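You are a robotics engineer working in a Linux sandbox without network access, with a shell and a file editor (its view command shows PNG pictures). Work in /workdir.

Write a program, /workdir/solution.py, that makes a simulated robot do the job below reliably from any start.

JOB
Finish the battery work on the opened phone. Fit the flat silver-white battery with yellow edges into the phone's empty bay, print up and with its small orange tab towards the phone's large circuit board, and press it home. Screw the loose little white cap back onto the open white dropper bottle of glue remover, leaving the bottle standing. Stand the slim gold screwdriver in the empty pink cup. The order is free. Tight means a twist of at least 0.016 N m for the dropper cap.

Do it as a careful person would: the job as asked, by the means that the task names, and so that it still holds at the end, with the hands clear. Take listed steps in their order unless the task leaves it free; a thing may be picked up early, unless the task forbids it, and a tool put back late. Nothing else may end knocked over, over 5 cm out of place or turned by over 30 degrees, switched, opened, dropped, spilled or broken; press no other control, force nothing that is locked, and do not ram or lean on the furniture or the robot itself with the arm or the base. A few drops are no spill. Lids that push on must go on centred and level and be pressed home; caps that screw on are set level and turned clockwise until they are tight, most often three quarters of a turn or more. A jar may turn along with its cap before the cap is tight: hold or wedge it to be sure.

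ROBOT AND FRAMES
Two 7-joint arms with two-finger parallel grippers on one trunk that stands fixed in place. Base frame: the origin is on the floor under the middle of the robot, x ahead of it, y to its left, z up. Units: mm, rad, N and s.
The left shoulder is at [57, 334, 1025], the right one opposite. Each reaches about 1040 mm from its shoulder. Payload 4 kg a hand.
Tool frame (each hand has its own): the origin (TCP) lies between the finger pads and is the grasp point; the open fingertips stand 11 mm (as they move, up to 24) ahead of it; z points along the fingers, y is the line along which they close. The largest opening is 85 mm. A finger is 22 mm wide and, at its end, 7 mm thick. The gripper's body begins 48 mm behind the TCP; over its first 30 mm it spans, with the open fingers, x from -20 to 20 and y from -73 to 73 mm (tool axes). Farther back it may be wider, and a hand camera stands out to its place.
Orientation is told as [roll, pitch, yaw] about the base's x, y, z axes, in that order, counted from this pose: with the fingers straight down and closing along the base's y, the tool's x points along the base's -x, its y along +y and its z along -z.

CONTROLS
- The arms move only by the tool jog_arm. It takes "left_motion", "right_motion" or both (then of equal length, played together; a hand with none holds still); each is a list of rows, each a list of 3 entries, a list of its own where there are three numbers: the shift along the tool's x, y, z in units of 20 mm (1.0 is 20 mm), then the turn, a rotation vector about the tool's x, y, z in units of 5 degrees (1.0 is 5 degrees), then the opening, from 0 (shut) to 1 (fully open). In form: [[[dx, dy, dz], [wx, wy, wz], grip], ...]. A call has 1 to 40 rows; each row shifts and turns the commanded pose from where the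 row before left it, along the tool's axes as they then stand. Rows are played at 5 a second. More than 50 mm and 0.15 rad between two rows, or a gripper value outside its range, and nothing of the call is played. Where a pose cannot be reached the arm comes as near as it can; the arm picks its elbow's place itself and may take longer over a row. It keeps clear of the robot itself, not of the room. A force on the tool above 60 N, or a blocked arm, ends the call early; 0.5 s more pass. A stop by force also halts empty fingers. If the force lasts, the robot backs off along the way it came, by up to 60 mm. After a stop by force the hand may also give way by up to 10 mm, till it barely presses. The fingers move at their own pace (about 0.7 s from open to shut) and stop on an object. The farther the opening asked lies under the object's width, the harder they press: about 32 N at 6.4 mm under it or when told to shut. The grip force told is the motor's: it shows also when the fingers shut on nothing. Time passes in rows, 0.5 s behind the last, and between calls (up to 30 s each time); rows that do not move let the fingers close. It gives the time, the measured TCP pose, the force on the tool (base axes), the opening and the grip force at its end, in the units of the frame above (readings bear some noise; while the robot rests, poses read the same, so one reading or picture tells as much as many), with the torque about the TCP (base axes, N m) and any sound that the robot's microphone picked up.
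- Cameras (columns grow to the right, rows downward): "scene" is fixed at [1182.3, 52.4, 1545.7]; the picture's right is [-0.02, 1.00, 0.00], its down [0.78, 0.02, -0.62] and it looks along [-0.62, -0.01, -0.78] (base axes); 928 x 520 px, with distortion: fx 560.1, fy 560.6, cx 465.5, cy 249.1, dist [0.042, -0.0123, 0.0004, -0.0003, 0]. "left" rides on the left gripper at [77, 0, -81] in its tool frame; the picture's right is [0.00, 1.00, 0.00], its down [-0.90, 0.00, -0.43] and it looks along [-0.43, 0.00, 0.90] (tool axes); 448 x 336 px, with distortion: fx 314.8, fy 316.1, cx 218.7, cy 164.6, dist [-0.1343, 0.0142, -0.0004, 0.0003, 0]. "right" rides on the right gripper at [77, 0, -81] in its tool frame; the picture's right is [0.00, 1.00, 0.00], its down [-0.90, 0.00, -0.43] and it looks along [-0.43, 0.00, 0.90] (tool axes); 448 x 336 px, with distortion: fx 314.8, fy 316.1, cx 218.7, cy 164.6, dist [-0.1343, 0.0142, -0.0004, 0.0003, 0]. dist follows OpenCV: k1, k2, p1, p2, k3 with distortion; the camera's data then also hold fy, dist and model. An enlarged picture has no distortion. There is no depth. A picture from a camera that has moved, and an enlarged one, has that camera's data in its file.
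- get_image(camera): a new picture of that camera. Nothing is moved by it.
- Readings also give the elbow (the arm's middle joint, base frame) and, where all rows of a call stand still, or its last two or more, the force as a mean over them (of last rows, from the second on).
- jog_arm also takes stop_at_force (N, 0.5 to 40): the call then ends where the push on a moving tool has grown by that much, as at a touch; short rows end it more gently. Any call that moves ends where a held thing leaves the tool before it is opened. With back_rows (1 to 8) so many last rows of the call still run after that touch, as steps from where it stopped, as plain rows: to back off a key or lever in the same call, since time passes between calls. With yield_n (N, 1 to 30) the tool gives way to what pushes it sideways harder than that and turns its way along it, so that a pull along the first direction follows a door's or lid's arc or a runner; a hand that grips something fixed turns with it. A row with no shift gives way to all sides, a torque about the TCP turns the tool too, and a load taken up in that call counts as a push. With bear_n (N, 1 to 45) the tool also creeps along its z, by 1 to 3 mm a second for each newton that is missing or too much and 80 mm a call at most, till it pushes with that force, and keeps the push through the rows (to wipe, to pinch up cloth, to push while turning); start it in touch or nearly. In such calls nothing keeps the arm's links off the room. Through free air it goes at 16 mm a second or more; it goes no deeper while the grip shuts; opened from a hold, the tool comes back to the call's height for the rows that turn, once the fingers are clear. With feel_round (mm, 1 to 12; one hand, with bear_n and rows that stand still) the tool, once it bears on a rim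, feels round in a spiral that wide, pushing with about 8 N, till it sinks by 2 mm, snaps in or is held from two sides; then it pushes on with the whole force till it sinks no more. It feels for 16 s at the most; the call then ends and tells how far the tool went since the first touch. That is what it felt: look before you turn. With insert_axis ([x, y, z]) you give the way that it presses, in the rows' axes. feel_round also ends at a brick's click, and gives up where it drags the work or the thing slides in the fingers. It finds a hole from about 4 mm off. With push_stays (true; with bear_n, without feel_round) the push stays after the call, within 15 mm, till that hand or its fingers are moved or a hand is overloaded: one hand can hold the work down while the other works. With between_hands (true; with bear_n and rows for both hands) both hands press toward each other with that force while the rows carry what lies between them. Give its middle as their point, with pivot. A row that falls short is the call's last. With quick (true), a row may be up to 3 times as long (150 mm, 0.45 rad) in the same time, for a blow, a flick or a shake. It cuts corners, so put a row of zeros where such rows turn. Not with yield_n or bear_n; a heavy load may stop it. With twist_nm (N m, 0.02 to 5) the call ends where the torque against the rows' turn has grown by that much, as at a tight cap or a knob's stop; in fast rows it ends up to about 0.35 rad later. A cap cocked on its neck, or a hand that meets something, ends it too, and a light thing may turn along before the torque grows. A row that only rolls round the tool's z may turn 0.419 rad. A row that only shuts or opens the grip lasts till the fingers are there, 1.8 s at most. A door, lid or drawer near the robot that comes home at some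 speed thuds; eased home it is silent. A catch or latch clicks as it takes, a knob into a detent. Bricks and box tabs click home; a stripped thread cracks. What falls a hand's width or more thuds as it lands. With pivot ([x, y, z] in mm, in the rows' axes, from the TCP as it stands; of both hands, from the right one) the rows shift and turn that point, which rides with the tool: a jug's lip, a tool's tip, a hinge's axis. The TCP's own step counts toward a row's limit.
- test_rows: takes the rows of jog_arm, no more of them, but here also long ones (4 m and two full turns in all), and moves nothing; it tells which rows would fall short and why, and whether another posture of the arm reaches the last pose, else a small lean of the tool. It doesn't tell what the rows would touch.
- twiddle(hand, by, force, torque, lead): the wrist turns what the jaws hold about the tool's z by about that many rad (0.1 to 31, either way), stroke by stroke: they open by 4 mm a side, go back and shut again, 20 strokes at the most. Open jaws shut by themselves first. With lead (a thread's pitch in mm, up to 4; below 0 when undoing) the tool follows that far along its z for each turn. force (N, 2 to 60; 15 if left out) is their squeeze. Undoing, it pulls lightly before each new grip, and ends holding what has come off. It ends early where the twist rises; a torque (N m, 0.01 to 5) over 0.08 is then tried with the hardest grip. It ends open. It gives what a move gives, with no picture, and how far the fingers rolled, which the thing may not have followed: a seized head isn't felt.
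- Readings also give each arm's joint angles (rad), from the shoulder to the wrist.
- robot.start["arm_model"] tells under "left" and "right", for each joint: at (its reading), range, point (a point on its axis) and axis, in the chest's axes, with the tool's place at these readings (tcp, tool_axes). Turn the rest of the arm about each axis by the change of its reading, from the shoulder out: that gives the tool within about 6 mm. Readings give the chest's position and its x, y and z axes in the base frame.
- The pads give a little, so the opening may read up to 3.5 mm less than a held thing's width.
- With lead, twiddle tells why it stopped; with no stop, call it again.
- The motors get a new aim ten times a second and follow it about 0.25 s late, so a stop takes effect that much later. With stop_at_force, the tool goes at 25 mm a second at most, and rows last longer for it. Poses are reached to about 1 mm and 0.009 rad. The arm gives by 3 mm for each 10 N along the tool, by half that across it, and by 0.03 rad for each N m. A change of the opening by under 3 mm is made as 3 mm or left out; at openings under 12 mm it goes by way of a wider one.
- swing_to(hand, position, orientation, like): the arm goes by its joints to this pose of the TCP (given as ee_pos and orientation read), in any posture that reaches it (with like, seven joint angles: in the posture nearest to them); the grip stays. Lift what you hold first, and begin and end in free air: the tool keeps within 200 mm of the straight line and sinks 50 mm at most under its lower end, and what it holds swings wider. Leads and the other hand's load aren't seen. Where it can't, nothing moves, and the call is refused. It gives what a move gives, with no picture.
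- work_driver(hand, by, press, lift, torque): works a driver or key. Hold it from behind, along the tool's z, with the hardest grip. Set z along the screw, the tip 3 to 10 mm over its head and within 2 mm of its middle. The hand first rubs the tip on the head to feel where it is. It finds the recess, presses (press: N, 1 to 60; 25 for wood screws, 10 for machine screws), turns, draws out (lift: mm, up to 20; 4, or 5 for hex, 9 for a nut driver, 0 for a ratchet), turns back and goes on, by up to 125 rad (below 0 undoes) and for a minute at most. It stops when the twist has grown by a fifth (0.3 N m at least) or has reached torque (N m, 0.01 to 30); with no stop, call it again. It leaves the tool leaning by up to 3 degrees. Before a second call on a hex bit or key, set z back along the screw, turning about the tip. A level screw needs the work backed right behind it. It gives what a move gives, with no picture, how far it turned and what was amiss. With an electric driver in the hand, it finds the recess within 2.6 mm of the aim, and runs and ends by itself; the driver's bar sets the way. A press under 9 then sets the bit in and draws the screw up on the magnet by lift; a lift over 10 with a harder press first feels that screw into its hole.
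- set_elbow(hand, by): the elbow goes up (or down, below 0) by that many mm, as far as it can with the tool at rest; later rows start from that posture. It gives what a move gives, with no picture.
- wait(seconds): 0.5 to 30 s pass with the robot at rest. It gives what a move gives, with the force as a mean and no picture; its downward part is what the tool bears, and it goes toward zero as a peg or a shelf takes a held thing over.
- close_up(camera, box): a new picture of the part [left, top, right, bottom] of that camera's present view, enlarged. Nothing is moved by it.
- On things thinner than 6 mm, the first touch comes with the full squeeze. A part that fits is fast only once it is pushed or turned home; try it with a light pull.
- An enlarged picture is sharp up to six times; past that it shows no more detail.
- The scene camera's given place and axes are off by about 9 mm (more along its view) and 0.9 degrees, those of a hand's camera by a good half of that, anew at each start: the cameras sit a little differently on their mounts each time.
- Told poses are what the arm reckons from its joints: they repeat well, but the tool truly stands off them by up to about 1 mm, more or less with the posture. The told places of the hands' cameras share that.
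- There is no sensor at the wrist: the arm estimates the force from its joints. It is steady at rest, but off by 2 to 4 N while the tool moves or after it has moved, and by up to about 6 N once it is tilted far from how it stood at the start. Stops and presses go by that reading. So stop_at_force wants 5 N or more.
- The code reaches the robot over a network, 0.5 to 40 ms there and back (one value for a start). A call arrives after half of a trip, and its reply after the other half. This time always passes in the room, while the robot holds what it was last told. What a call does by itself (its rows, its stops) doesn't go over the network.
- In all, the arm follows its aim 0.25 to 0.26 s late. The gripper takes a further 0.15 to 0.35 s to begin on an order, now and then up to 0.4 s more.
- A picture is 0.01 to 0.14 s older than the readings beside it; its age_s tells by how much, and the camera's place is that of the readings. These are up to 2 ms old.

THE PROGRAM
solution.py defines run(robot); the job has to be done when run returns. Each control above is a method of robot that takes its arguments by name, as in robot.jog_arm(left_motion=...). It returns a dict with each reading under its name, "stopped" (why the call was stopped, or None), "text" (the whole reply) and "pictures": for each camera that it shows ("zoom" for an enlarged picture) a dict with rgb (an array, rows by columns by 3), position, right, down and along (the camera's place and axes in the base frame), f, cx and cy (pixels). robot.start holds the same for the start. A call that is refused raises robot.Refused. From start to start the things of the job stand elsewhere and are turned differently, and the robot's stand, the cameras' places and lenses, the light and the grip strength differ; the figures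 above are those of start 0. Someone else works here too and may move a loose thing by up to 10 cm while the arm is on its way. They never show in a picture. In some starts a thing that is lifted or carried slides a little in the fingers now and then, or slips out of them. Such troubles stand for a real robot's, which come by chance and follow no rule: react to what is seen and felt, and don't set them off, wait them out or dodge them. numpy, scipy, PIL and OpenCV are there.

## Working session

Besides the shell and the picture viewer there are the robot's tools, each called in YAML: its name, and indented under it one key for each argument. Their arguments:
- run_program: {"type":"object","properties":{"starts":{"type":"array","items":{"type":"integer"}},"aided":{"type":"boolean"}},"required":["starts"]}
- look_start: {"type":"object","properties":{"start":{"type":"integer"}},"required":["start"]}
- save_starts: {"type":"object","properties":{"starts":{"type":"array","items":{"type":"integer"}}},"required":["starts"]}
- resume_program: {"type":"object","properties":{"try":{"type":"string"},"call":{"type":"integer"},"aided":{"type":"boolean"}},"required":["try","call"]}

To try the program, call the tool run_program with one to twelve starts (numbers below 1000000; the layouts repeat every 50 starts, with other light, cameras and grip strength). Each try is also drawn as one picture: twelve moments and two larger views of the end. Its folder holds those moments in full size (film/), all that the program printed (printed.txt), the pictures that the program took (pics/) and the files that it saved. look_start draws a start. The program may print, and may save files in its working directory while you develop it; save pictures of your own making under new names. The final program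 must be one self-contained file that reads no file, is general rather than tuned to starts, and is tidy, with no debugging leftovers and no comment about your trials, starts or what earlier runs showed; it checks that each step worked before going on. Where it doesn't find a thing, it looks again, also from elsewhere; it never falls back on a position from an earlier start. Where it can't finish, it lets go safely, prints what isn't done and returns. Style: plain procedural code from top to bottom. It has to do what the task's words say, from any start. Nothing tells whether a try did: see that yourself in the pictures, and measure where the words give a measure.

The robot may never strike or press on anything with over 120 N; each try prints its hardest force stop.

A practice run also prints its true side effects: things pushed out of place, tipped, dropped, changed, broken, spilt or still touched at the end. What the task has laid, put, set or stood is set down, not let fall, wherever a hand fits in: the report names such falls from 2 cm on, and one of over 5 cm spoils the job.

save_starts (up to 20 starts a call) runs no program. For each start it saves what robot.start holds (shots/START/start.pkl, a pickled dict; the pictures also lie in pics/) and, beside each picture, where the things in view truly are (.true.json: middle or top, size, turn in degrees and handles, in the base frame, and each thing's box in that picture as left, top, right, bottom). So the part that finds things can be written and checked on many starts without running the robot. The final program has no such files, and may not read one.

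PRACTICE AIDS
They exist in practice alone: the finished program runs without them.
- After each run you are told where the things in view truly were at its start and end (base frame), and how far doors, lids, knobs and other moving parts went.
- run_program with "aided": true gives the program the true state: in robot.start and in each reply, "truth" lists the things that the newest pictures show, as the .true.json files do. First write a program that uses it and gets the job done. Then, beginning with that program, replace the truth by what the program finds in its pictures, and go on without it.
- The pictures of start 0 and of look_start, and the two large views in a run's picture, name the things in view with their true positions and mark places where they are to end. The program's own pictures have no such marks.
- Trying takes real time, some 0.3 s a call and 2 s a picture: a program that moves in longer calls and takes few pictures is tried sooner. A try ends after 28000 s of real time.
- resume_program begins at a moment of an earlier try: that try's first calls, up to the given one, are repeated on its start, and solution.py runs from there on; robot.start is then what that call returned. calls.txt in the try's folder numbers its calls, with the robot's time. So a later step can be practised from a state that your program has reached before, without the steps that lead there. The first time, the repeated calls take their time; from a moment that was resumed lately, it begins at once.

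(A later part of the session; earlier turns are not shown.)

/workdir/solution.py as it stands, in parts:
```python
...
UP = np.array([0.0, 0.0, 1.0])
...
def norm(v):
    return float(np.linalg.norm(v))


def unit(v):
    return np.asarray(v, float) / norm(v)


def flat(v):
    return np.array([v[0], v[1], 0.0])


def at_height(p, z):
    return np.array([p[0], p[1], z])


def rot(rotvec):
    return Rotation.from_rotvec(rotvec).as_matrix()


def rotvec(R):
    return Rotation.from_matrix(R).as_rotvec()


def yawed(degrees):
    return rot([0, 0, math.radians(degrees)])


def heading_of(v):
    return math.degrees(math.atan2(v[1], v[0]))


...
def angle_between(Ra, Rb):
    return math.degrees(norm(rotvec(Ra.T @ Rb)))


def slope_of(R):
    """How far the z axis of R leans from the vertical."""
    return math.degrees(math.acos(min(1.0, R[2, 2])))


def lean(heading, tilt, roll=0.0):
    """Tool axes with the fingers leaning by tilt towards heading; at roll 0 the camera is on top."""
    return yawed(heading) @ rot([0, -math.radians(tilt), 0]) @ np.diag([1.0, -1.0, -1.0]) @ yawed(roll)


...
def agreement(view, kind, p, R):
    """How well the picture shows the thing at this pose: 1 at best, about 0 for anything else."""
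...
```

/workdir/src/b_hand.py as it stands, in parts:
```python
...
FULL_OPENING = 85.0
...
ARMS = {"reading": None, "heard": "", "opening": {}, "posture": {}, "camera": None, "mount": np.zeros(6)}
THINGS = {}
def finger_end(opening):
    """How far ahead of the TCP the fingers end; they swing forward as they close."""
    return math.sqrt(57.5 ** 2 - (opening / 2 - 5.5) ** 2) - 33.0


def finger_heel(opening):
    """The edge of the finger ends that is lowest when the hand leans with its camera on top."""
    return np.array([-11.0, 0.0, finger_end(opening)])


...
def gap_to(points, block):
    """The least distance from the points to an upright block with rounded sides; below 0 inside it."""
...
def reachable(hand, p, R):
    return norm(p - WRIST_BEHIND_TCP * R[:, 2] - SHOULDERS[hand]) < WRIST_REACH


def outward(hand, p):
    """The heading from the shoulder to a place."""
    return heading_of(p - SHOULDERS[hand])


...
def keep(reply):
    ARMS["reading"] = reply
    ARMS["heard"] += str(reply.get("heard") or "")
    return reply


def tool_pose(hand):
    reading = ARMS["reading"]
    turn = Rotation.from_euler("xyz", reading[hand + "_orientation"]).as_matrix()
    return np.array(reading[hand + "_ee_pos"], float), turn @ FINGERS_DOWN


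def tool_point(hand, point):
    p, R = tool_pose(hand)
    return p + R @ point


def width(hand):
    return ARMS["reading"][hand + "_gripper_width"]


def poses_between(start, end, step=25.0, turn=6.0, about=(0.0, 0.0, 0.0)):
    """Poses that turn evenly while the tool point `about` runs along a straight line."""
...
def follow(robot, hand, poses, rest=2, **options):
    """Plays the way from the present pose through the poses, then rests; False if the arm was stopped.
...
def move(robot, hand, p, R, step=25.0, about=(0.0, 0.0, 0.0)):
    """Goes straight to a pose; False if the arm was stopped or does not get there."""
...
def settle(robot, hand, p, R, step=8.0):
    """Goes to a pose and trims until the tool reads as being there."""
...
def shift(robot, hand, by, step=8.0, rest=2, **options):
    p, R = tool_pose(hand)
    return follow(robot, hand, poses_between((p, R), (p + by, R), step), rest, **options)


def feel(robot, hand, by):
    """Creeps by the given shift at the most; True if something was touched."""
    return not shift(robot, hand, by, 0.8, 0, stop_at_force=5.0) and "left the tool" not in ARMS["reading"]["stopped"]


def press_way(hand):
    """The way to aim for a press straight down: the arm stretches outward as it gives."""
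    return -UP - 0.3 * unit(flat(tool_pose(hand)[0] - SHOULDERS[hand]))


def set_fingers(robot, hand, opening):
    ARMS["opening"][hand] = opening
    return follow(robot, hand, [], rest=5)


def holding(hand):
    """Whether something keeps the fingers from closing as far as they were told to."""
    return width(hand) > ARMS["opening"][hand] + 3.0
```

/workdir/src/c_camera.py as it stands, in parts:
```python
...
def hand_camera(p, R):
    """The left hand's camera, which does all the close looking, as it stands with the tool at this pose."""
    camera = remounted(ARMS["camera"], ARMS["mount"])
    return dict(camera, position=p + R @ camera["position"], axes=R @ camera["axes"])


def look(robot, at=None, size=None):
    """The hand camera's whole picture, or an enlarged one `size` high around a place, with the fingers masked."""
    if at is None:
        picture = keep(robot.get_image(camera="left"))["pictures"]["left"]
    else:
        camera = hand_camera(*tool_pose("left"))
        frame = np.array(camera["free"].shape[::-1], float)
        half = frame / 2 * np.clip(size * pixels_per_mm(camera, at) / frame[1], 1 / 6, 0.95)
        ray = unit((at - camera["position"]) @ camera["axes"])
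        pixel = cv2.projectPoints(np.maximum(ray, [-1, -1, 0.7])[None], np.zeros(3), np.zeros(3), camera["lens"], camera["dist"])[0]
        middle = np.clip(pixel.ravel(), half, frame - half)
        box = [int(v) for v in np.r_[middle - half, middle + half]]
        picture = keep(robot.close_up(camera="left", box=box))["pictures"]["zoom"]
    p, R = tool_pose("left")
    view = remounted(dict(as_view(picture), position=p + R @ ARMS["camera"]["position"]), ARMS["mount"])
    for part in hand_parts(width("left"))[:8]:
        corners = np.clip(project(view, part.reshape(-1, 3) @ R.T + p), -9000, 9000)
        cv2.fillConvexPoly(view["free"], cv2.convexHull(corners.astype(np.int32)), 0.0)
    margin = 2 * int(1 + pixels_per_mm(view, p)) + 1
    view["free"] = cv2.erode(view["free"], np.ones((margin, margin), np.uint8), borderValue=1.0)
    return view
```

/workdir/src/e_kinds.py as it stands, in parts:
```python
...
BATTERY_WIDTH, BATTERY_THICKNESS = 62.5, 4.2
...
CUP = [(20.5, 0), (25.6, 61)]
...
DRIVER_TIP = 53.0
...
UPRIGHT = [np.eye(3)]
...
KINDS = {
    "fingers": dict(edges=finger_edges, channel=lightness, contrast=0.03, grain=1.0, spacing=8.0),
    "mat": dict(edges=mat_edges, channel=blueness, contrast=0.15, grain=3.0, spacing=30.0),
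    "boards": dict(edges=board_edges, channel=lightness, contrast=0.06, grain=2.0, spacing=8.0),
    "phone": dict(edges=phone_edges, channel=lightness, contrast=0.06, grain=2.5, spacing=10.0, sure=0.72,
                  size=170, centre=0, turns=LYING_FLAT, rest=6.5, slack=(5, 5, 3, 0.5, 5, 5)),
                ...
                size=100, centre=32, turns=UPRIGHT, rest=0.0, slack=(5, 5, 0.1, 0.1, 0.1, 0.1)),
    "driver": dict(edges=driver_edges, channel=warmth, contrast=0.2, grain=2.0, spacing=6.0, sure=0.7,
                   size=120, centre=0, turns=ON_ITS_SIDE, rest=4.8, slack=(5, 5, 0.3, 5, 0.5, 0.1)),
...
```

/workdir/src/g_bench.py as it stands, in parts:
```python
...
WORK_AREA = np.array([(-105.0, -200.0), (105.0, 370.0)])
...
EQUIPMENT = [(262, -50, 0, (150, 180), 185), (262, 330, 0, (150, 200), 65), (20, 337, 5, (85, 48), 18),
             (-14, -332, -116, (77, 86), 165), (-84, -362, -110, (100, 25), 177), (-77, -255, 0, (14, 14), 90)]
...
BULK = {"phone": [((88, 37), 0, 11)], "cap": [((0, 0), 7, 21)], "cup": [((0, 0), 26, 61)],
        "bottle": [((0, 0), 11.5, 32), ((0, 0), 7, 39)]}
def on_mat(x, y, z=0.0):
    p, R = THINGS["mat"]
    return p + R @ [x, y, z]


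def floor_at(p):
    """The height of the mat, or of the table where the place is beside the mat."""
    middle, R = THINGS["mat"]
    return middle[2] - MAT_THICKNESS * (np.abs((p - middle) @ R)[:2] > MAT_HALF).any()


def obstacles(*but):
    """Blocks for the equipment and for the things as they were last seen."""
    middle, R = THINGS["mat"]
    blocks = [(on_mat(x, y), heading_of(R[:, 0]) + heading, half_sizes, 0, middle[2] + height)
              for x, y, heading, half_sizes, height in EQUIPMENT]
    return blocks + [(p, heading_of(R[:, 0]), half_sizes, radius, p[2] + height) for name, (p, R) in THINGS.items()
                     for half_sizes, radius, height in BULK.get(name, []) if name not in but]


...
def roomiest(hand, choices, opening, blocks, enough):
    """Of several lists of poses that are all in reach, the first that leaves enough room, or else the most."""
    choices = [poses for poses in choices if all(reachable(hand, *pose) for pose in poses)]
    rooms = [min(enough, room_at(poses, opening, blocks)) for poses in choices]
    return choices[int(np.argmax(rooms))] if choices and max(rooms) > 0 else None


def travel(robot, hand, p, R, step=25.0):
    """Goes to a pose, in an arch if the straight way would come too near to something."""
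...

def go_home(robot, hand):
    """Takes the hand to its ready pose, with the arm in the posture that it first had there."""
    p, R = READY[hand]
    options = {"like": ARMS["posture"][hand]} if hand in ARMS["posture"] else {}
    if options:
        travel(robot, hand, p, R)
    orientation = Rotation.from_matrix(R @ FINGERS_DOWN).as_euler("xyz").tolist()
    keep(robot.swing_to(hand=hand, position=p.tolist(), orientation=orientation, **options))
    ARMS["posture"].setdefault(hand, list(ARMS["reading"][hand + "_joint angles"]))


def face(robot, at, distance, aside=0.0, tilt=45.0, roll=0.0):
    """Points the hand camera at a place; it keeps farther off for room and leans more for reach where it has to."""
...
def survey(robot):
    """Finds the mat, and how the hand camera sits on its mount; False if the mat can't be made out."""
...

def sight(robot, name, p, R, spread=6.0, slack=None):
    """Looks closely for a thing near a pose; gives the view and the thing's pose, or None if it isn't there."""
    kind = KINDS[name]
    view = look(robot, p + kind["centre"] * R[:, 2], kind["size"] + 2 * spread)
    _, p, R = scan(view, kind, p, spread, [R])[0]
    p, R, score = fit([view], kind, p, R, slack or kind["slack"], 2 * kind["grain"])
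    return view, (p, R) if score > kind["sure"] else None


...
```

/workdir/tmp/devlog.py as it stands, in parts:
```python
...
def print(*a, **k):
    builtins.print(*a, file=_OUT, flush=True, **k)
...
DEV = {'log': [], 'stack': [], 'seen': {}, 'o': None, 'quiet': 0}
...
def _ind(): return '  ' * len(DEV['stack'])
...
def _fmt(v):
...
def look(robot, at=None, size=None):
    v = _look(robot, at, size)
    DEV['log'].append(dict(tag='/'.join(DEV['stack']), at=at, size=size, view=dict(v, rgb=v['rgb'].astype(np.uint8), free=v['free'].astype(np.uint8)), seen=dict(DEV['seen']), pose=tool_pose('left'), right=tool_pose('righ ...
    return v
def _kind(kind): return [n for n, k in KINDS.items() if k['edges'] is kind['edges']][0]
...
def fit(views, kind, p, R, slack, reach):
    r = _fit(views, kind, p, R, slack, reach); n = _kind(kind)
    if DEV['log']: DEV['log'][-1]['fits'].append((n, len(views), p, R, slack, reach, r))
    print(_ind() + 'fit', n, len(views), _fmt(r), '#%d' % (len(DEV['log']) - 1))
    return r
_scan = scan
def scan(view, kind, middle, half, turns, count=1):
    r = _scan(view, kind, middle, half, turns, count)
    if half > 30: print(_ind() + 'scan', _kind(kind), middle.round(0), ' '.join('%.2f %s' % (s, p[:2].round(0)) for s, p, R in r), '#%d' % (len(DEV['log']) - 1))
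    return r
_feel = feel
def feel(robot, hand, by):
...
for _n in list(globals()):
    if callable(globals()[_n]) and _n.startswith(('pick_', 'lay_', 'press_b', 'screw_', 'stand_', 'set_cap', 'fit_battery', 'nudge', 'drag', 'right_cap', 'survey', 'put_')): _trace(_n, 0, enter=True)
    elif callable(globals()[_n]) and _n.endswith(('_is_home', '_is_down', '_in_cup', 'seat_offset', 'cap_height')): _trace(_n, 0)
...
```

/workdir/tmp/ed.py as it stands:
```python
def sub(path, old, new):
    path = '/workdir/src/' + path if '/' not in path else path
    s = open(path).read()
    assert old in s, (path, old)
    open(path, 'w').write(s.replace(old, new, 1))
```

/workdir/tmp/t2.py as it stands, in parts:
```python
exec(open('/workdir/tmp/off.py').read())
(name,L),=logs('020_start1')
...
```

```bash
cd /workdir && python - <<'EOF'
import sys; sys.path.insert(0,'tmp')
from ed import sub
s=open('src/g_bench.py').read()
s=s[:s.index('def sight(')]+'''def resting(name, p):
    """The place at the height that a thing has when it rests there, on the bench or on the phone."""
    on_phone = name != "phone" and "phone" in THINGS and gap_to(p[None] - 100 * UP, blocks_of("phone")[0]) < 0
    return at_height(p, (THINGS["phone"][0][2] + 4 if on_phone else floor_at(p)) + KINDS[name]["rest"])


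def best_fit(view, kind, p, spread, turns, slack=None):
    """The pose near a place that agrees best with the view, and that agreement."""
    fits = [fit([view], kind, q, R, slack or kind["slack"], 2 * kind["grain"]) for _, q, R in scan(view, kind, p, spread, turns, 3)]
    return max(fits, key=lambda found: found[2])


def sight(robot, name, p, turns, spread=5.0, slack=None):
    """Looks closely for a thing near a place; gives its pose, or None if it isn't there."""
    kind = KINDS[name]
    view = look(robot, p + kind["centre"] * turns[0][:, 2], kind["size"] + 2 * spread)
    p, R, score = best_fit(view, kind, p, spread, turns, slack)
    return (p, R) if score > kind["sure"] else None


def still_there(robot, name):
    """Checks from where the camera stands that a thing is about where it was last seen, and notes its pose anew."""
    pose = sight(robot, name, THINGS[name][0], [THINGS[name][1]])
    THINGS[name] = pose or THINGS[name]
    return pose is not None


def confirm(robot, name, p):
    """Notes a thing's pose if it shows at the same spot near this place from two sides."""
    kind, poses = KINDS[name], []
    for aside, tilt in ((0, 52), (-25, 60), (25, 60)):
        face(robot, p + kind["centre"] * UP, max(200, 1.2 * kind["size"]), aside, tilt)
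        pose = sight(robot, name, resting(name, p), kind["turns"], 12 * kind["grain"])
        for earlier in poses if pose else []:
            if norm(flat(earlier[0] - pose[0])) < 3 and angle_between(earlier[1], pose[1]) < 8:
                THINGS[name] = earlier
                return True
        poses += [pose] if pose else []
        if aside and not poses:
            break
    return False


def locate(robot, name):
    """Finds a thing: where it was last seen or tile by tile over the work area, and then again from other sides."""
    kind = KINDS[name]
    pitch = 105 if kind["size"] < 60 else 210
    xs, ys = (np.linspace(low + pitch / 2, high - pitch / 2, math.ceil((high - low) / pitch)) for low, high in WORK_AREA.T)
    near = [THINGS[name][0]] if name in THINGS else []
    tiles = sorted((on_mat(x, y) for x in xs for y in ys), key=lambda p: norm(p - (near + [tool_pose("left")[0]])[0]))
    for aside, tilt in ((0, 52), (-25, 62), (25, 62)):
        for tile in (resting(name, p) for p in near + tiles):
            face(robot, tile + kind["centre"] * UP, 130 + pitch, aside, tilt)
            view = look(robot, tile + kind["centre"] * UP, pitch + kind["size"])
            p, _, score = best_fit(view, kind, tile, 0.6 * pitch, kind["turns"])
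            if score > 0.8 * kind["sure"] and confirm(robot, name, p):
                return True
    THINGS.pop(name, None)
    return False
'''
s=s.replace('''def obstacles(*but):
    """Blocks for the equipment and for the things as they were last seen."""
    middle, R = THINGS["mat"]
    blocks = [(on_mat(x, y), heading_of(R[:, 0]) + heading, half_sizes, 0, middle[2] + height)
              for x, y, heading, half_sizes, height in EQUIPMENT]
    return blocks + [(p, heading_of(R[:, 0]), half_sizes, radius, p[2] + height) for name, (p, R) in THINGS.items()
                     for half_sizes, radius, height in BULK.get(name, []) if name not in but]
''','''def blocks_of(name):
    p, R = THINGS[name]
    return [(p, heading_of(R[:, 0]), half_sizes, radius, p[2] + height) for half_sizes, radius, height in BULK.get(name, [])]


def obstacles(*but):
    """Blocks for the equipment and for the things as they were last seen."""
    middle, R = THINGS["mat"]
    blocks = [(on_mat(x, y), heading_of(R[:, 0]) + heading, half_sizes, 0, middle[2] + height)
              for x, y, heading, half_sizes, height in EQUIPMENT]
    return blocks + [block for name in THINGS if name not in but for block in blocks_of(name)]
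''')
s=s.replace('''def go_home(''','''def back_off(robot, hand):
    """Lifts the empty hand clear of the work and opens it."""
    shift(robot, hand, 55 * UP, 12, 1)
    set_fingers(robot, hand, FULL_OPENING)


def go_home(''')
open('src/g_bench.py','w').write(s)
sub('e_kinds.py','spacing=6.0, sure=0.7,','spacing=6.0, sure=0.75,')
sub('b_hand.py','''def width(hand):''','''def in_hand(hand, p, R):
    """A pose told in the tool frame."""
    q, Q = tool_pose(hand)
    return Q.T @ (p - q), Q.T @ R


def carried(hand, held):
    """Where a thing is that has the pose `held` in the tool frame."""
    return tool_point(hand, held[0]), tool_pose(hand)[1] @ held[1]


def carrying_to(p, R, held):
    """The tool's pose that brings the held thing to a pose."""
    return p - R @ held[1].T @ held[0], R @ held[1].T


def width(hand):''')
EOF
cat > src/h_battery.py <<'EOF'


# ---------------------------------------------------------------- the battery

SEAT = np.array([-1.45, 0.0, 5.5])
BATTERY_OPENING = 70.0
CARRIED_OVER_SEAT = 13.0


def seat(lift=0.0):
    """The battery's pose when it is home in the phone, or that much above."""
    p, R = THINGS["phone"]
    return p + R @ (SEAT + lift * UP), R


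def seat_offset():
    """How the battery lies against its seat: a shift, and a turn in degrees."""
    (p, R), (q, Q) = seat(), THINGS["battery"]
    return R.T @ (q - p), np.degrees(rotvec(R.T @ Q))


def battery_grip(p, R, tilt, depth=3.6, opening=BATTERY_WIDTH):
    """The tool's pose with the finger heels beside the middle of a battery, `depth` under its label."""
    turn = R @ lean(0, tilt)
    return p + R @ [1.5, 0, -depth] - turn @ finger_heel(opening), turn


def pick_battery(robot):
    """Takes the battery by its long edges; gives its pose in the hand, or None."""
    tilts = [tilt for tilt in (36, 33, 30, *range(39, 61, 3)) if reachable("left", *battery_grip(*seat(50), tilt))]
    way = roomiest("left", [[battery_grip(*THINGS["battery"], tilt)] for tilt in tilts], BATTERY_OPENING, obstacles("phone"), 6)
    if way is None:
        return None
    tilt = slope_of(-THINGS["battery"][1].T @ way[0][1])
    for name, (p, R) in (("phone", seat()), ("battery", THINGS["battery"])):
        travel(robot, "left", *battery_grip(p + R @ [-15, 0, 55], R, tilt))
        if not still_there(robot, name):
            locate(robot, name)
            return None
    p, R = THINGS["battery"]
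    ARMS["opening"]["left"] = BATTERY_OPENING
    if not (move(robot, "left", *battery_grip(p, R, tilt, -30)) and
            settle(robot, "left", *battery_grip(p, R, tilt, -3, BATTERY_OPENING))):
        return None
    feel(robot, "left", -9 * R[:, 2])
    depth = (p - tool_point("left", finger_heel(width("left")))) @ R[:, 2]
    if depth < 1.5 or not settle(robot, "left", *battery_grip(p, R, tilt, depth - 0.6)):
        return None
    set_fingers(robot, "left", 52)
    place, _ = in_hand("left", p, R)
    return (place * [1, 0, 1], lean(0, tilt).T) if abs(width("left") - BATTERY_WIDTH) < 3 else None


def lay_battery(robot, held):
    """Carries the held battery over the bay, lines it up there by sight and lets it down; False if that fails."""
    start = tool_pose("left")
    over = carrying_to(*seat(CARRIED_OVER_SEAT), held)
    lifted = at_height(start[0], max(over[0][2], start[0][2] + 8)), start[1]
    if not (move(robot, "left", *lifted, 8) and move(robot, "left", *over, 12) and holding("left")):
        return False
    view = look(robot, seat(8)[0] + 35 * seat()[1][:, 0], 100)
    *phone, phone_score = fit([view], KINDS["boards"], *THINGS["phone"], (2, 2, 0.2, 0.1, 0.1, 0.3), 3.0)
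    *battery, battery_score = best_fit(view, KINDS["battery"], carried("left", held)[0], 8, [carried("left", held)[1]],
                                       (3, 1, 0.5, 0.3, 4, 0.7))
    if phone_score < 0.55 or battery_score < 0.7 or norm(phone[0] - THINGS["phone"][0]) > 2:
        if move(robot, "left", *lifted, 12) and move(robot, "left", *start, 5):
            set_fingers(robot, "left", BATTERY_OPENING)
        return False
    THINGS["phone"], held = tuple(phone), in_hand("left", *battery)
    if not (settle(robot, "left", *carrying_to(*seat(8), held)) and holding("left")):
        return False
    feel(robot, "left", -7 * seat()[1][:, 2])
    set_fingers(robot, "left", BATTERY_OPENING)
    return True


def press_battery(robot):
    """Presses on the battery's middle with the closed fingers, harder and harder until it snaps home."""
    p, R = seat()
    turns = [R @ lean(0, tilt) for tilt in range(39, 70, 3)]
    turn = next((turn for turn in turns if reachable("left", p - turn @ finger_heel(0) + 30 * UP, turn)), turns[-1])
    ARMS["opening"]["left"], ARMS["heard"] = 0.0, ""
    if not (travel(robot, "left", p - turn @ finger_heel(0) + 30 * UP, turn) and
            settle(robot, "left", p - turn @ finger_heel(0) + 6 * UP, turn) and feel(robot, "left", -11 * UP)):
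        return False
    for force in (10, 16, 22, 28, 34):
        follow(robot, "left", [], 10, bear_n=force, insert_axis=(turn.T @ unit(press_way("left"))).tolist(), push_stays=True)
        if "snap" in ARMS["heard"] or ARMS["reading"]["stopped"]:
            break
    return "snap" in ARMS["heard"]


def fit_battery(robot):
    """Brings the battery into the bay and presses it home, starting over whenever a step goes wrong."""
    for _ in range(10):
        if "phone" not in THINGS and not locate(robot, "phone") or not locate(robot, "battery"):
            return False
        offset, turn = seat_offset()
        if norm(offset[:2]) < 2.5 and norm(turn) < 2.5:
            home = press_battery(robot)
            back_off(robot, "left")
            if home:
                return True
            continue
        held = pick_battery(robot)
        if held:
            lay_battery(robot, held)
            THINGS["battery"] = carried("left", held)
        back_off(robot, "left")
    return False
EOF
cat > src/i_cap.py <<'EOF'


# ---------------------------------------------------------------- the cap

CAP_WIDTH, CAP_OPENING = 13.2, 26.0
CAP_SET_ON, CAP_SCREWED_DOWN = 40.3, 38.4
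STROKE = 50.0


def cap_grip(p, heading, tilt, height=2.0, opening=CAP_WIDTH):
    """The tool's pose with the finger heels beside an upright cap, `height` over its foot."""
    R = lean(heading, tilt)
    return p + yawed(heading) @ [-0.5, 0, height] - R @ finger_heel(opening), R


def stroke_ends(tilt):
    """The tool's poses at the start and the end of one stroke on the bottle."""
    p = THINGS["bottle"][0] + CAP_SET_ON * UP
    return [cap_grip(p, outward("left", p) + side * STROKE / 2, tilt, 1.5) for side in (1, -1)]


def screwing_tilts():
    return [tilt for tilt in (40, 35, 45, 50, 55, 60) if all(reachable("left", *pose) for pose in stroke_ends(tilt))]


def pick_cap(robot):
    """Takes the standing cap by its skirt; gives its foot in the tool frame and the hand's tilt, or None."""
    p = THINGS["cap"][0]
    choices = [[cap_grip(p, outward("left", p) + aside, tilt)] for tilt in screwing_tilts() for aside in (0, 15, -15, 30, -30, 45, -45)]
    way = roomiest("left", choices, CAP_OPENING, obstacles("cap"), 10)
    if way is None:
        return None
    heading, tilt = heading_of(way[0][1][:, 2]), slope_of(-way[0][1])
    ARMS["opening"]["left"] = 50.0
    travel(robot, "left", *cap_grip(p + yawed(heading) @ [-45, 0, 45], heading, tilt))
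    if not still_there(robot, "cap"):
        return None
    p = THINGS["cap"][0]
    ARMS["opening"]["left"] = CAP_OPENING
    if not (move(robot, "left", *cap_grip(p, heading, tilt, 45)) and settle(robot, "left", *cap_grip(p, heading, tilt, 4, CAP_OPENING))):
        return None
    feel(robot, "left", -7 * UP)
    foot = at_height(p, tool_point("left", finger_heel(width("left")))[2])
    if abs(foot[2] - p[2]) > 2.5 or not settle(robot, "left", *cap_grip(foot, heading, tilt)):
        return None
    set_fingers(robot, "left", 0)
    return (in_hand("left", foot, np.eye(3))[0] * [1, 0, 1], tilt) if abs(width("left") - CAP_WIDTH) < 2.5 else None


def set_cap_on(robot, foot, tilt):
    """Carries the held cap to the bottle, lines it up by sight and lowers it onto the neck; False if that fails."""
    start, R = tool_pose("left"), stroke_ends(tilt)[0][1]
    behind = THINGS["bottle"][0] + yawed(heading_of(R[:, 2])) @ [-32, 0, 47]
    if not (shift(robot, "left", 12 * UP, 6, 1) and travel(robot, "left", behind - R @ foot, R, 12) and holding("left")):
        return False
    cap = sight(robot, "cap", tool_point("left", foot), UPRIGHT, 3, (1.5, 1.5, 0.1, 3, 3, 0.1))
    if not still_there(robot, "bottle"):
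        if travel(robot, "left", start[0] + 12 * UP, start[1], 12) and move(robot, "left", start[0] - 0.3 * UP, start[1], 4):
            set_fingers(robot, "left", CAP_OPENING)
        return False
    foot, bottle = in_hand("left", *cap)[0] if cap else foot, THINGS["bottle"][0]
    if not (move(robot, "left", bottle + 47 * UP - R @ foot, R, 8) and settle(robot, "left", bottle + 43.5 * UP - R @ foot, R)):
        return False
    return holding("left") and feel(robot, "left", -7 * UP) and abs((tool_point("left", foot) - bottle)[2] - CAP_SET_ON) < 2.5


def screw_stroke(robot, push):
    """Turns the held cap clockwise by one stroke while pushing on it, so that the table holds the bottle; then lets go."""
    p, R = tool_pose("left")
    axis = finger_heel(CAP_WIDTH) + 0.5 * R.T @ unit(flat(R[:, 2]))
    press = push * press_way("left")
    pressed = shift(robot, "left", press, 4, 1)
    p, R = tool_pose("left")
    turned = yawed(-STROKE) @ R
    if pressed and follow(robot, "left", poses_between((p, R), (p + (R - turned) @ axis, turned), turn=4, about=axis), 0):
        shift(robot, "left", -press, 4, 1)
    set_fingers(robot, "left", CAP_OPENING)
    return tool_point("left", axis)


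def screw_cap(robot, pushes):
    """Grips the cap on the bottle anew for each stroke; False if it isn't there to be gripped."""
    for push in pushes:
        tilts = screwing_tilts()
        ARMS["opening"]["left"] = CAP_OPENING
        if not tilts or not move(robot, "left", *stroke_ends(tilts[0])[0], 8, finger_heel(CAP_WIDTH)):
            return False
        bottle = THINGS["bottle"][0]
        cap = sight(robot, "cap", bottle + 39 * UP, UPRIGHT, 4)
        if cap:
            THINGS["bottle"] = at_height(cap[0], bottle[2]), np.eye(3)
        settle(robot, "left", *stroke_ends(tilts[0])[0])
        set_fingers(robot, "left", 0)
        if abs(width("left") - CAP_WIDTH) > 2.5:
            return False
        THINGS["bottle"] = at_height(screw_stroke(robot, push), bottle[2]), np.eye(3)
    return True


def cap_height(robot):
    """How high the cap's foot stands over the bottle's, seen from the side; None if it isn't on the standing bottle."""
    for aside in (0, -25, 25):
        face(robot, THINGS["bottle"][0] + 35 * UP, 220, aside, 78)
        view = look(robot, THINGS["bottle"][0] + 32 * UP, 80)
        p, R, bottle_score = best_fit(view, KINDS["bottle"], THINGS["bottle"][0], 8, UPRIGHT)
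        q, _, cap_score = fit([view], KINDS["cap"], p + 39.5 * UP, R, (0.05, 0.05, 3, 0.1, 0.1, 0.1), 2.5)
        if bottle_score > 0.35 and cap_score > 0.45:
            THINGS["bottle"] = p, np.eye(3)
            return q[2] - p[2]
    return None


def close_bottle(robot):
    """Sets the cap on the bottle and screws it tight, starting over whenever a step goes wrong."""
    for _ in range(6):
        if not (locate(robot, "bottle") and locate(robot, "cap")):
            return False
        grip = pick_cap(robot)
        if grip and set_cap_on(robot, *grip):
            THINGS.pop("cap")
            screw_stroke(robot, 4)
            screw_cap(robot, [4, 6, 8, 12, 12, 16, 16, 18, 18])
            back_off(robot, "left")
            height = cap_height(robot)
            if height is not None:
                return height < CAP_SCREWED_DOWN + 0.9
        else:
            back_off(robot, "left")
    return False
EOF
cat > src/j_driver.py <<'EOF'


# ---------------------------------------------------------------- the screwdriver
# The right hand carries it while the left hand's camera watches from the side.

DRIVER_OPENING = 18.0
DRIVER_GRIP = 47.0
CUP_FLOOR = 4.5


def driver_grip(p, R, aside, tilt):
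    """The tool's pose with the finger ends astride the butt of a lying screwdriver and the camera over its tip."""
    z = lean(outward("right", p) + aside, tilt)[:, 2]
    y = unit(np.cross(z, R[:, 2]))
    return p - DRIVER_GRIP * R[:, 2] - (finger_end(10) - 4) * z, np.column_stack([np.cross(y, z), y, z])


def pick_driver(robot):
    """Takes the screwdriver by its butt; gives its pose in the hand, or None."""
    choices = [[driver_grip(*THINGS["driver"], aside, tilt)] for tilt in range(7, 32, 2) for aside in (-10, 10, 30, -30)]
    way = roomiest("right", choices, DRIVER_OPENING, obstacles(), 8)
    if way is None:
        return None
    (p, R), before = way[0], THINGS["driver"][0]
    ARMS["opening"]["right"] = DRIVER_OPENING
    if not travel(robot, "right", p - 70 * R[:, 2], R):
        return None
    if not (still_there(robot, "driver") and still_there(robot, "cup")):
        return None
    if not settle(robot, "right", p + flat(THINGS["driver"][0] - before) - 9 * R[:, 2], R, 12):
        return None
    feel(robot, "right", 18 * R[:, 2])
    shift(robot, "right", -0.5 * UP, rest=1)
    set_fingers(robot, "right", 0)
    place, turn = in_hand("right", *THINGS["driver"])
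    return (place * [1, 0, 1], turn) if 6 < width("right") < 14 else None


def stand_driver(robot, held):
    """Lifts the held screwdriver, turns its tip down and lets it into the cup; False if that fails."""
    start, cup = tool_pose("right"), THINGS["cup"][0]
    tip = held[0] + DRIVER_TIP * held[1][:, 2]
    over = cup + (CUP[-1][1] + 10) * UP
    turns = [lean(outward("right", cup) + aside, 65, 180) for aside in (0, 15, -15, 30)]
    way = roomiest("right", [[(at - R @ tip, R) for at in (over, cup + CUP_FLOOR * UP)] for R in turns], 30, obstacles("cup"), 10)
    if way is None:
        set_fingers(robot, "right", DRIVER_OPENING)
        return False
    R = way[0][1]
    lifted = start[0] + (over - tool_point("right", tip))[2] * UP, start[1]
    if not (move(robot, "right", *lifted, 12) and move(robot, "right", *way[0], 12, tip) and holding("right")):
        return False
    seen = sight(robot, "driver", carried("right", held)[0], [carried("right", held)[1]], 6, (6, 1.5, 6, 8, 8, 0.1))
    if not still_there(robot, "cup"):
        if move(robot, "right", *lifted, 12, tip) and move(robot, "right", *start, 8):
            set_fingers(robot, "right", DRIVER_OPENING)
        return False
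    held = in_hand("right", *seen) if seen else held
    tip = held[0] + DRIVER_TIP * held[1][:, 2]
    down = THINGS["cup"][0] + (CUP_FLOOR + 3) * UP - 12 * unit(flat(R[:, 2]))
    if not (move(robot, "right", over - R @ tip, R, 8) and move(robot, "right", down - R @ tip, R, 8) and holding("right")):
        return False
    set_fingers(robot, "right", 30)
    return shift(robot, "right", -50 * R[:, 2])


def driver_in_cup(robot):
    """Whether the screwdriver is seen standing in the cup, which stands upright."""
    leans = [yawed(heading) @ rot([0, math.radians(180 + slope), 0]) for heading in range(0, 360, 10) for slope in (20, 30)]
    for aside in (0, -25):
        face(robot, THINGS["cup"][0] + 55 * UP, 250, aside, 45)
        view = look(robot, THINGS["cup"][0] + 55 * UP, 130)
        p, _, cup_score = best_fit(view, KINDS["cup"], THINGS["cup"][0], 15, UPRIGHT)
        _, _, score = best_fit(view, KINDS["driver"], p + 52 * UP, 16, leans, (3, 3, 2, 5, 5, 0.1))
        if cup_score > KINDS["cup"]["sure"] and score > 0.45:
            return True
    return False


def put_driver_away(robot):
    """Stands the screwdriver in the cup, starting over whenever a step goes wrong."""
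    for _ in range(6):
        if not (locate(robot, "cup") and locate(robot, "driver")):
            return False
        face(robot, (THINGS["cup"][0] + THINGS["driver"][0]) / 2 + 40 * UP, 400, -28, 60)
        go_home(robot, "right")
        held = pick_driver(robot)
        stood = held is not None and stand_driver(robot, held)
        shift(robot, "right", 55 * UP, 12)
        go_home(robot, "right")
        if stood and driver_in_cup(robot):
            return True
    return False
EOF
cat > src/k_run.py <<'EOF'


# ---------------------------------------------------------------- the job

def run(robot):
    keep(robot.start)
    if not (survey(robot) or survey(robot)):
        print("Nothing is done: the work mat was not found.")
        return
    for name in ("bottle", "cap", "phone", "cup"):
        locate(robot, name)
    for step, what in ((fit_battery, "The battery is not home in the phone."), (close_bottle, "The cap is not tight on the bottle."),
                       (put_driver_away, "The screwdriver does not stand in the cup.")):
        if not step(robot):
            print(what)
        go_home(robot, "left")
EOF
cat > tmp/mk.sh <<'EOF'
#!/bin/bash
cd /workdir; cat src/[a-k]_*.py $1 tmp/devlog.py > solution.py; python -m pyflakes solution.py 2>/dev/null | grep -v redefinition; python -c "import ast;ast.parse(open('solution.py').read())"
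EOF
chmod +x tmp/mk.sh
python - <<'EOF'
import sys; sys.path.insert(0,'/workdir/tmp')
from ed import sub
p='/workdir/tmp/devlog.py'
sub(p,"    print(_ind() + 'fit', n, len(views), _fmt(r), '#%d' % (len(DEV['log']) - 1))\n","    if not DEV['quiet']: print(_ind() + 'fit', n, len(views), _fmt(r), '#%d' % (len(DEV['log']) - 1))\n")
s=open(p).read()
a=s.index('_scan = scan'); b=s.index('_feel = feel')
s=s[:a]+'''_best = best_fit
def best_fit(view, kind, p, spread, turns, slack=None):
    DEV['quiet'] = 1; r = _best(view, kind, p, spread, turns, slack); DEV['quiet'] = 0
    if DEV['log']: DEV['log'][-1].setdefault('best', []).append((_kind(kind), p, spread, turns if len(turns) < 3 else None, slack, r))
    print(_ind() + ('tile' if spread > 40 else 'best'), _kind(kind), _fmt(r), '#%d' % (len(DEV['log']) - 1))
    return r
'''+s[b:]
s=s.replace("'fit_battery', 'nudge'","'fit_battery', 'close_bottle', 'nudge'")
open(p,'w').write(s)
EOF
tmp/mk.sh
```

```text
(no output)
```

run_program:
  starts: [1,2]
  aided: true

```text
start 1: the program ran to its end; ended at 11 s after 5 calls; force stops 0; side effects: none; picture: runs/021_start1/film.png
truly, at the start (base frame, mm): opened phone middle [851.0, -37.0, 772.0], turned -99.0 degrees; glue remover bottle middle [864.0, 225.0, 779.0], turned 62.0 degrees; precision screwdriver middle [775.0, -153.0, 767.0], turned 0.0 degrees; cup top [825.0, -160.0, 767.0], turned -90.0 degrees; temperature down key middle [793.0, -273.0, 868.0], slid to -0.0 (shut 0.0, open 2.0); temperature up key middle [783.0, -295.0, 868.0], slid to -0.0 (shut 0.0, open 2.0); air flow dial middle [783.0, -282.0, 834.0], turned to 120.0 degrees (shut 0.0, open 240.0); hot air handpiece middle [780.0, -389.0, 854.0], turned -108.0 degrees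; pen cup middle [825.0, -160.0, 793.0], turned -90.0 degrees; charging port board middle [782.0, -26.0, 768.0], turned -99.0 degrees; glue wad middle [831.0, -194.0, 763.0], turned -91.0 degrees; near clamp screw middle [786.0, 293.0, 772.0], turned to -0.0 degrees (shut -3240.0, open 3240.0); hot air station middle [838.0, -351.0, 843.0], turned -114.0 degrees; volume key middle [858.0, -100.0, 764.0], turned -90.0 degrees; dropper cap middle [790.0, 200.0, 770.0], turned -90.0 degrees; earthing lead middle [744.0, -350.0, 701.0]
truly, at the end (base frame, mm): opened phone middle [851.0, -37.0, 772.0], turned -99.0 degrees; glue remover bottle middle [864.0, 225.0, 779.0], turned 62.0 degrees; precision screwdriver middle [775.0, -153.0, 767.0], turned 0.0 degrees; cup top [825.0, -160.0, 767.0], turned -90.0 degrees; phone battery middle [817.0, 85.0, 765.0], turned -90.0 degrees; charging port board middle [782.0, -26.0, 768.0], turned -99.0 degrees; repair mat middle [851.0, -24.0, 761.0], turned -88.0 degrees; wire scrap middle [844.0, 145.0, 760.0], turned -90.0 degrees; sim tray middle [915.0, 29.0, 765.0], turned -104.0 degrees; phone back cover middle [912.0, 6.0, 767.0], turned -87.0 degrees; tape scrap middle [819.0, 177.0, 760.0], turned -90.0 degrees; main board middle [906.0, -46.0, 776.0], turned -99.0 degrees; dropper cap middle [790.0, 200.0, 770.0], turned -90.0 degrees; foam scrap middle [897.0, 148.0, 761.0], turned -90.0 degrees; volume key middle [858.0, -100.0, 764.0], turned -90.0 degrees; pry tool middle [998.0, 96.0, 820.0], turned -84.0 degrees
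truly, parts that move: temperature down key slides from 0 (shut) to 2 (open) mm: -0 at the start, -0 to -0 on the way, -0 at the end; temperature up key slides from 0 (shut) to 2 (open) mm: -0 at the start, -0 to -0 on the way, -0 at the end; air flow dial turns from 0 (shut) to 240 (open) degrees: 120 at the start, 120 to 120 on the way, 120 at the end; near clamp screw turns from -3240 (shut) to 3240 (open) degrees: -0 at the start, -0 to -0 on the way, -0 at the end; near holder jaw slides from -18 (shut) to 18 (open) mm: 0 at the start, 0 to 0 on the way, 0 at the end
    ~~~~~~^^^^^^^
  File "solution.py", line 1253, in g
    try: r = f(*a, **k)
             ~^^^^^^^^^
  File "solution.py", line 789, in survey
    views.append(look(robot))
                 ~~~~^^^^^^^
  File "solution.py", line 1260, in look
    v = _look(robot, at, size)
  File "solution.py", line 314, in look
    p, R = tool_pose("left")
           ~~~~~~~~~^^^^^^^^
  File "solution.py", line 144, in tool_pose
    turn = Rotation.from_euler("xyz", reading[hand + "_orientation"]).as_matrix()
                                      ~~~~~~~^^^^^^^^^^^^^^^^^^^^^^^
KeyError: 'left_orientation'

start 2: the program ran to its end; ended at 11 s after 5 calls; force stops 0; side effects: none; picture: runs/021_start2/film.png
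truly, at the start (base frame, mm): opened phone middle [901.0, -87.0, 772.0], turned -99.0 degrees; glue remover bottle middle [944.0, 150.0, 779.0], turned -49.0 degrees; precision screwdriver middle [825.0, -203.0, 767.0], turned 0.0 degrees; cup top [907.0, -193.0, 767.0], turned -115.0 degrees; near clamp screw middle [836.0, 243.0, 772.0], turned to -0.0 degrees (shut -3240.0, open 3240.0); dropper cap middle [840.0, 150.0, 770.0], turned -90.0 degrees
truly, at the end (base frame, mm): opened phone middle [901.0, -87.0, 772.0], turned -99.0 degrees; glue remover bottle middle [944.0, 150.0, 779.0], turned -49.0 degrees; precision screwdriver middle [825.0, -203.0, 767.0], turned 0.0 degrees; cup top [907.0, -193.0, 767.0], turned -115.0 degrees; phone battery middle [867.0, 35.0, 765.0], turned -90.0 degrees; charging port board middle [832.0, -76.0, 768.0], turned -99.0 degrees; repair mat middle [901.0, -74.0, 761.0], turned -88.0 degrees; wire scrap middle [894.0, 95.0, 760.0], turned -90.0 degrees; sim tray middle [965.0, -21.0, 765.0], turned -104.0 degrees; tape scrap middle [869.0, 127.0, 760.0], turned -90.0 degrees; phone back cover middle [962.0, -44.0, 767.0], turned -87.0 degrees; main board middle [956.0, -96.0, 776.0], turned -99.0 degrees; dropper cap middle [840.0, 150.0, 770.0], turned -90.0 degrees; foam scrap middle [947.0, 98.0, 761.0], turned -90.0 degrees; volume key middle [908.0, -150.0, 764.0], turned -90.0 degrees; pen cup middle [907.0, -193.0, 793.0], turned -115.0 degrees
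truly, parts that move: near clamp screw turns from -3240 (shut) to 3240 (open) degrees: -0 at the start, -0 to -0 on the way, -0 at the end; near holder jaw slides from -18 (shut) to 18 (open) mm: 0 at the start, 0 to 0 on the way, 0 at the end; far holder jaw slides from -18 (shut) to 18 (open) mm: 0 at the start, 0 to 0 on the way, 0 at the end
    ~~~~~~^^^^^^^
  File "solution.py", line 1253, in g
    try: r = f(*a, **k)
             ~^^^^^^^^^
  File "solution.py", line 789, in survey
    views.append(look(robot))
                 ~~~~^^^^^^^
  File "solution.py", line 1260, in look
    v = _look(robot, at, size)
  File "solution.py", line 314, in look
    p, R = tool_pose("left")
           ~~~~~~~~~^^^^^^^^
  File "solution.py", line 144, in tool_pose
    turn = Rotation.from_euler("xyz", reading[hand + "_orientation"]).as_matrix()
                                      ~~~~~~~^^^^^^^^^^^^^^^^^^^^^^^
KeyError: 'left_orientation'
```

```bash
cd /workdir && python - <<'EOF'
import sys; sys.path.insert(0,'tmp')
from ed import sub
sub('c_camera.py','''    if at is None:
        picture = keep(robot.get_image(camera="left"))["pictures"]["left"]
    else:
        camera = hand_camera(*tool_pose("left"))
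''','''    p, R = tool_pose("left")
    if at is None:
        picture = robot.get_image(camera="left")["pictures"]["left"]
    else:
        camera = hand_camera(p, R)
''')
sub('c_camera.py','''keep(robot.close_up(camera="left", box=box))["pictures"]["zoom"]
    p, R = tool_pose("left")
''','''robot.close_up(camera="left", box=box)["pictures"]["zoom"]
''')
EOF
tmp/mk.sh
```

```text
(no output)
```

run_program:
  starts: [1,2]
  aided: true

```text
start 1: the program ran to its end; ended at 658 s after 499 calls; force stops 0; side effects: remover dropper tipped; remover dropper was pushed out of place; picture: runs/022_start1/film.png
truly, at the start (base frame, mm): opened phone middle [851.0, -37.0, 772.0], turned -99.0 degrees; glue remover bottle middle [864.0, 225.0, 779.0], turned 62.0 degrees; precision screwdriver middle [775.0, -153.0, 767.0], turned 0.0 degrees; cup top [825.0, -160.0, 767.0], turned -90.0 degrees; temperature down key middle [793.0, -273.0, 868.0], slid to -0.0 (shut 0.0, open 2.0); temperature up key middle [783.0, -295.0, 868.0], slid to -0.0 (shut 0.0, open 2.0); air flow dial middle [783.0, -282.0, 834.0], turned to 120.0 degrees (shut 0.0, open 240.0); hot air handpiece middle [780.0, -389.0, 854.0], turned -108.0 degrees; pen cup middle [825.0, -160.0, 793.0], turned -90.0 degrees; charging port board middle [782.0, -26.0, 768.0], turned -99.0 degrees; glue wad middle [831.0, -194.0, 763.0], turned -91.0 degrees; near clamp screw middle [786.0, 293.0, 772.0], turned to -0.0 degrees (shut -3240.0, open 3240.0); hot air station middle [838.0, -351.0, 843.0], turned -114.0 degrees; volume key middle [858.0, -100.0, 764.0], turned -90.0 degrees; dropper cap middle [790.0, 200.0, 770.0], turned -90.0 degrees; earthing lead middle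 [744.0, -350.0, 701.0]
truly, at the end (base frame, mm): opened phone middle [851.0, -37.0, 772.0], turned -99.0 degrees; glue remover bottle middle [860.0, 179.0, 772.0], turned -8.0 degrees; precision screwdriver middle [774.0, -152.0, 767.0], turned 22.0 degrees; cup top [825.0, -160.0, 767.0], turned -90.0 degrees; warm preset key middle [770.0, -324.0, 868.0], slid to -0.0 (shut 0.0, open 2.0); temperature up key middle [783.0, -295.0, 868.0], slid to -0.0 (shut 0.0, open 2.0); temperature down key middle [793.0, -273.0, 868.0], slid to -0.0 (shut 0.0, open 2.0); air flow dial middle [783.0, -282.0, 834.0], turned to 120.0 degrees (shut 0.0, open 240.0); station power switch middle [768.0, -323.0, 829.0], turned to 12.0 degrees (shut -12.0, open 12.0); hot air handpiece middle [780.0, -389.0, 854.0], turned -108.0 degrees; near clamp screw middle [786.0, 293.0, 772.0], turned to -0.0 degrees (shut -3240.0, open 3240.0); tape scrap middle [819.0, 177.0, 760.0], turned -90.0 degrees; hot air station middle [838.0, -351.0, 843.0], turned -114.0 degrees; near holder jaw middle [834.0, 299.0, 776.0], slid to 0.0 (shut -18.0, open 18.0); dropper cap middle [855.0, 147.0, 772.0], turned -8.0 degrees; pen cup middle [825.0, -160.0, 793.0], turned -90.0 degrees
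truly, parts that move: temperature down key slides from 0 (shut) to 2 (open) mm: -0 at the start, -0 to -0 on the way, -0 at the end; temperature up key slides from 0 (shut) to 2 (open) mm: -0 at the start, -0 to -0 on the way, -0 at the end; air flow dial turns from 0 (shut) to 240 (open) degrees: 120 at the start, 120 to 120 on the way, 120 at the end; near clamp screw turns from -3240 (shut) to 3240 (open) degrees: -0 at the start, -0 to -0 on the way, -0 at the end; near holder jaw slides from -18 (shut) to 18 (open) mm: 0 at the start, 0 to 0 on the way, 0 at the end; far holder jaw slides from -18 (shut) to 18 (open) mm: 0 at the start, 0 to 0 on the way, 0 at the end; far clamp screw turns from -3240 (shut) to 3240 (open) degrees: 0 at the start, 0 to 0 on the way, 0 at the end; pump dish slides from 0 (shut) to 7 (open) mm: -0 at the start, -0 to -0 on the way, -0 at the end

start 2: the program ran to its end; ended at 529 s after 365 calls; force stops 0; side effects: none; picture: runs/022_start2/film.png
truly, at the start (base frame, mm): opened phone middle [901.0, -87.0, 772.0], turned -99.0 degrees; glue remover bottle middle [944.0, 150.0, 779.0], turned -49.0 degrees; precision screwdriver middle [825.0, -203.0, 767.0], turned 0.0 degrees; cup top [907.0, -193.0, 767.0], turned -115.0 degrees; near clamp screw middle [836.0, 243.0, 772.0], turned to -0.0 degrees (shut -3240.0, open 3240.0); dropper cap middle [840.0, 150.0, 770.0], turned -90.0 degrees
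truly, at the end (base frame, mm): opened phone middle [894.0, -86.0, 772.0], turned -98.0 degrees; glue remover bottle middle [940.0, 140.0, 779.0], turned 179.0 degrees; precision screwdriver middle [917.0, -191.0, 813.0], turned 112.0 degrees; cup top [907.0, -193.0, 767.0], turned -115.0 degrees; warm preset key middle [820.0, -374.0, 868.0], slid to -0.0 (shut 0.0, open 2.0); temperature up key middle [833.0, -345.0, 868.0], slid to -0.0 (shut 0.0, open 2.0); temperature down key middle [843.0, -323.0, 868.0], slid to -0.0 (shut 0.0, open 2.0); air flow dial middle [833.0, -332.0, 834.0], turned to 120.0 degrees (shut 0.0, open 240.0); near clamp screw middle [836.0, 243.0, 772.0], turned to -0.0 degrees (shut -3240.0, open 3240.0); station power switch middle [818.0, -373.0, 829.0], turned to 12.0 degrees (shut -12.0, open 12.0); hot air handpiece middle [830.0, -439.0, 854.0], turned -108.0 degrees; near holder jaw middle [884.0, 249.0, 776.0], slid to 0.0 (shut -18.0, open 18.0); tape scrap middle [869.0, 127.0, 760.0], turned -90.0 degrees; ribbon cable middle [825.0, 390.0, 761.0], turned 0.0 degrees; hot air station middle [888.0, -401.0, 843.0], turned -114.0 degrees; dropper cap middle [940.0, 140.0, 809.0], turned 164.0 degrees
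truly, parts that move: near clamp screw turns from -3240 (shut) to 3240 (open) degrees: -0 at the start, -0 to -0 on the way, -0 at the end; near holder jaw slides from -18 (shut) to 18 (open) mm: 0 at the start, 0 to 0 on the way, 0 at the end; far holder jaw slides from -18 (shut) to 18 (open) mm: 0 at the start, 0 to 0 on the way, 0 at the end; air flow dial turns from 0 (shut) to 240 (open) degrees: 120 at the start, 120 to 120 on the way, 120 at the end; warm preset key slides from 0 (shut) to 2 (open) mm: -0 at the start, -0 to -0 on the way, -0 at the end; station power switch turns from -12 (shut) to 12 (open) degrees: 12 at the start, 12 to 12 on the way, 12 at the end; pump dish slides from 0 (shut) to 7 (open) mm: -0 at the start, -0 to -0 on the way, -0 at the end; far clamp screw turns from -3240 (shut) to 3240 (open) degrees: 0 at the start, 0 to 0 on the way, 0 at the end
```

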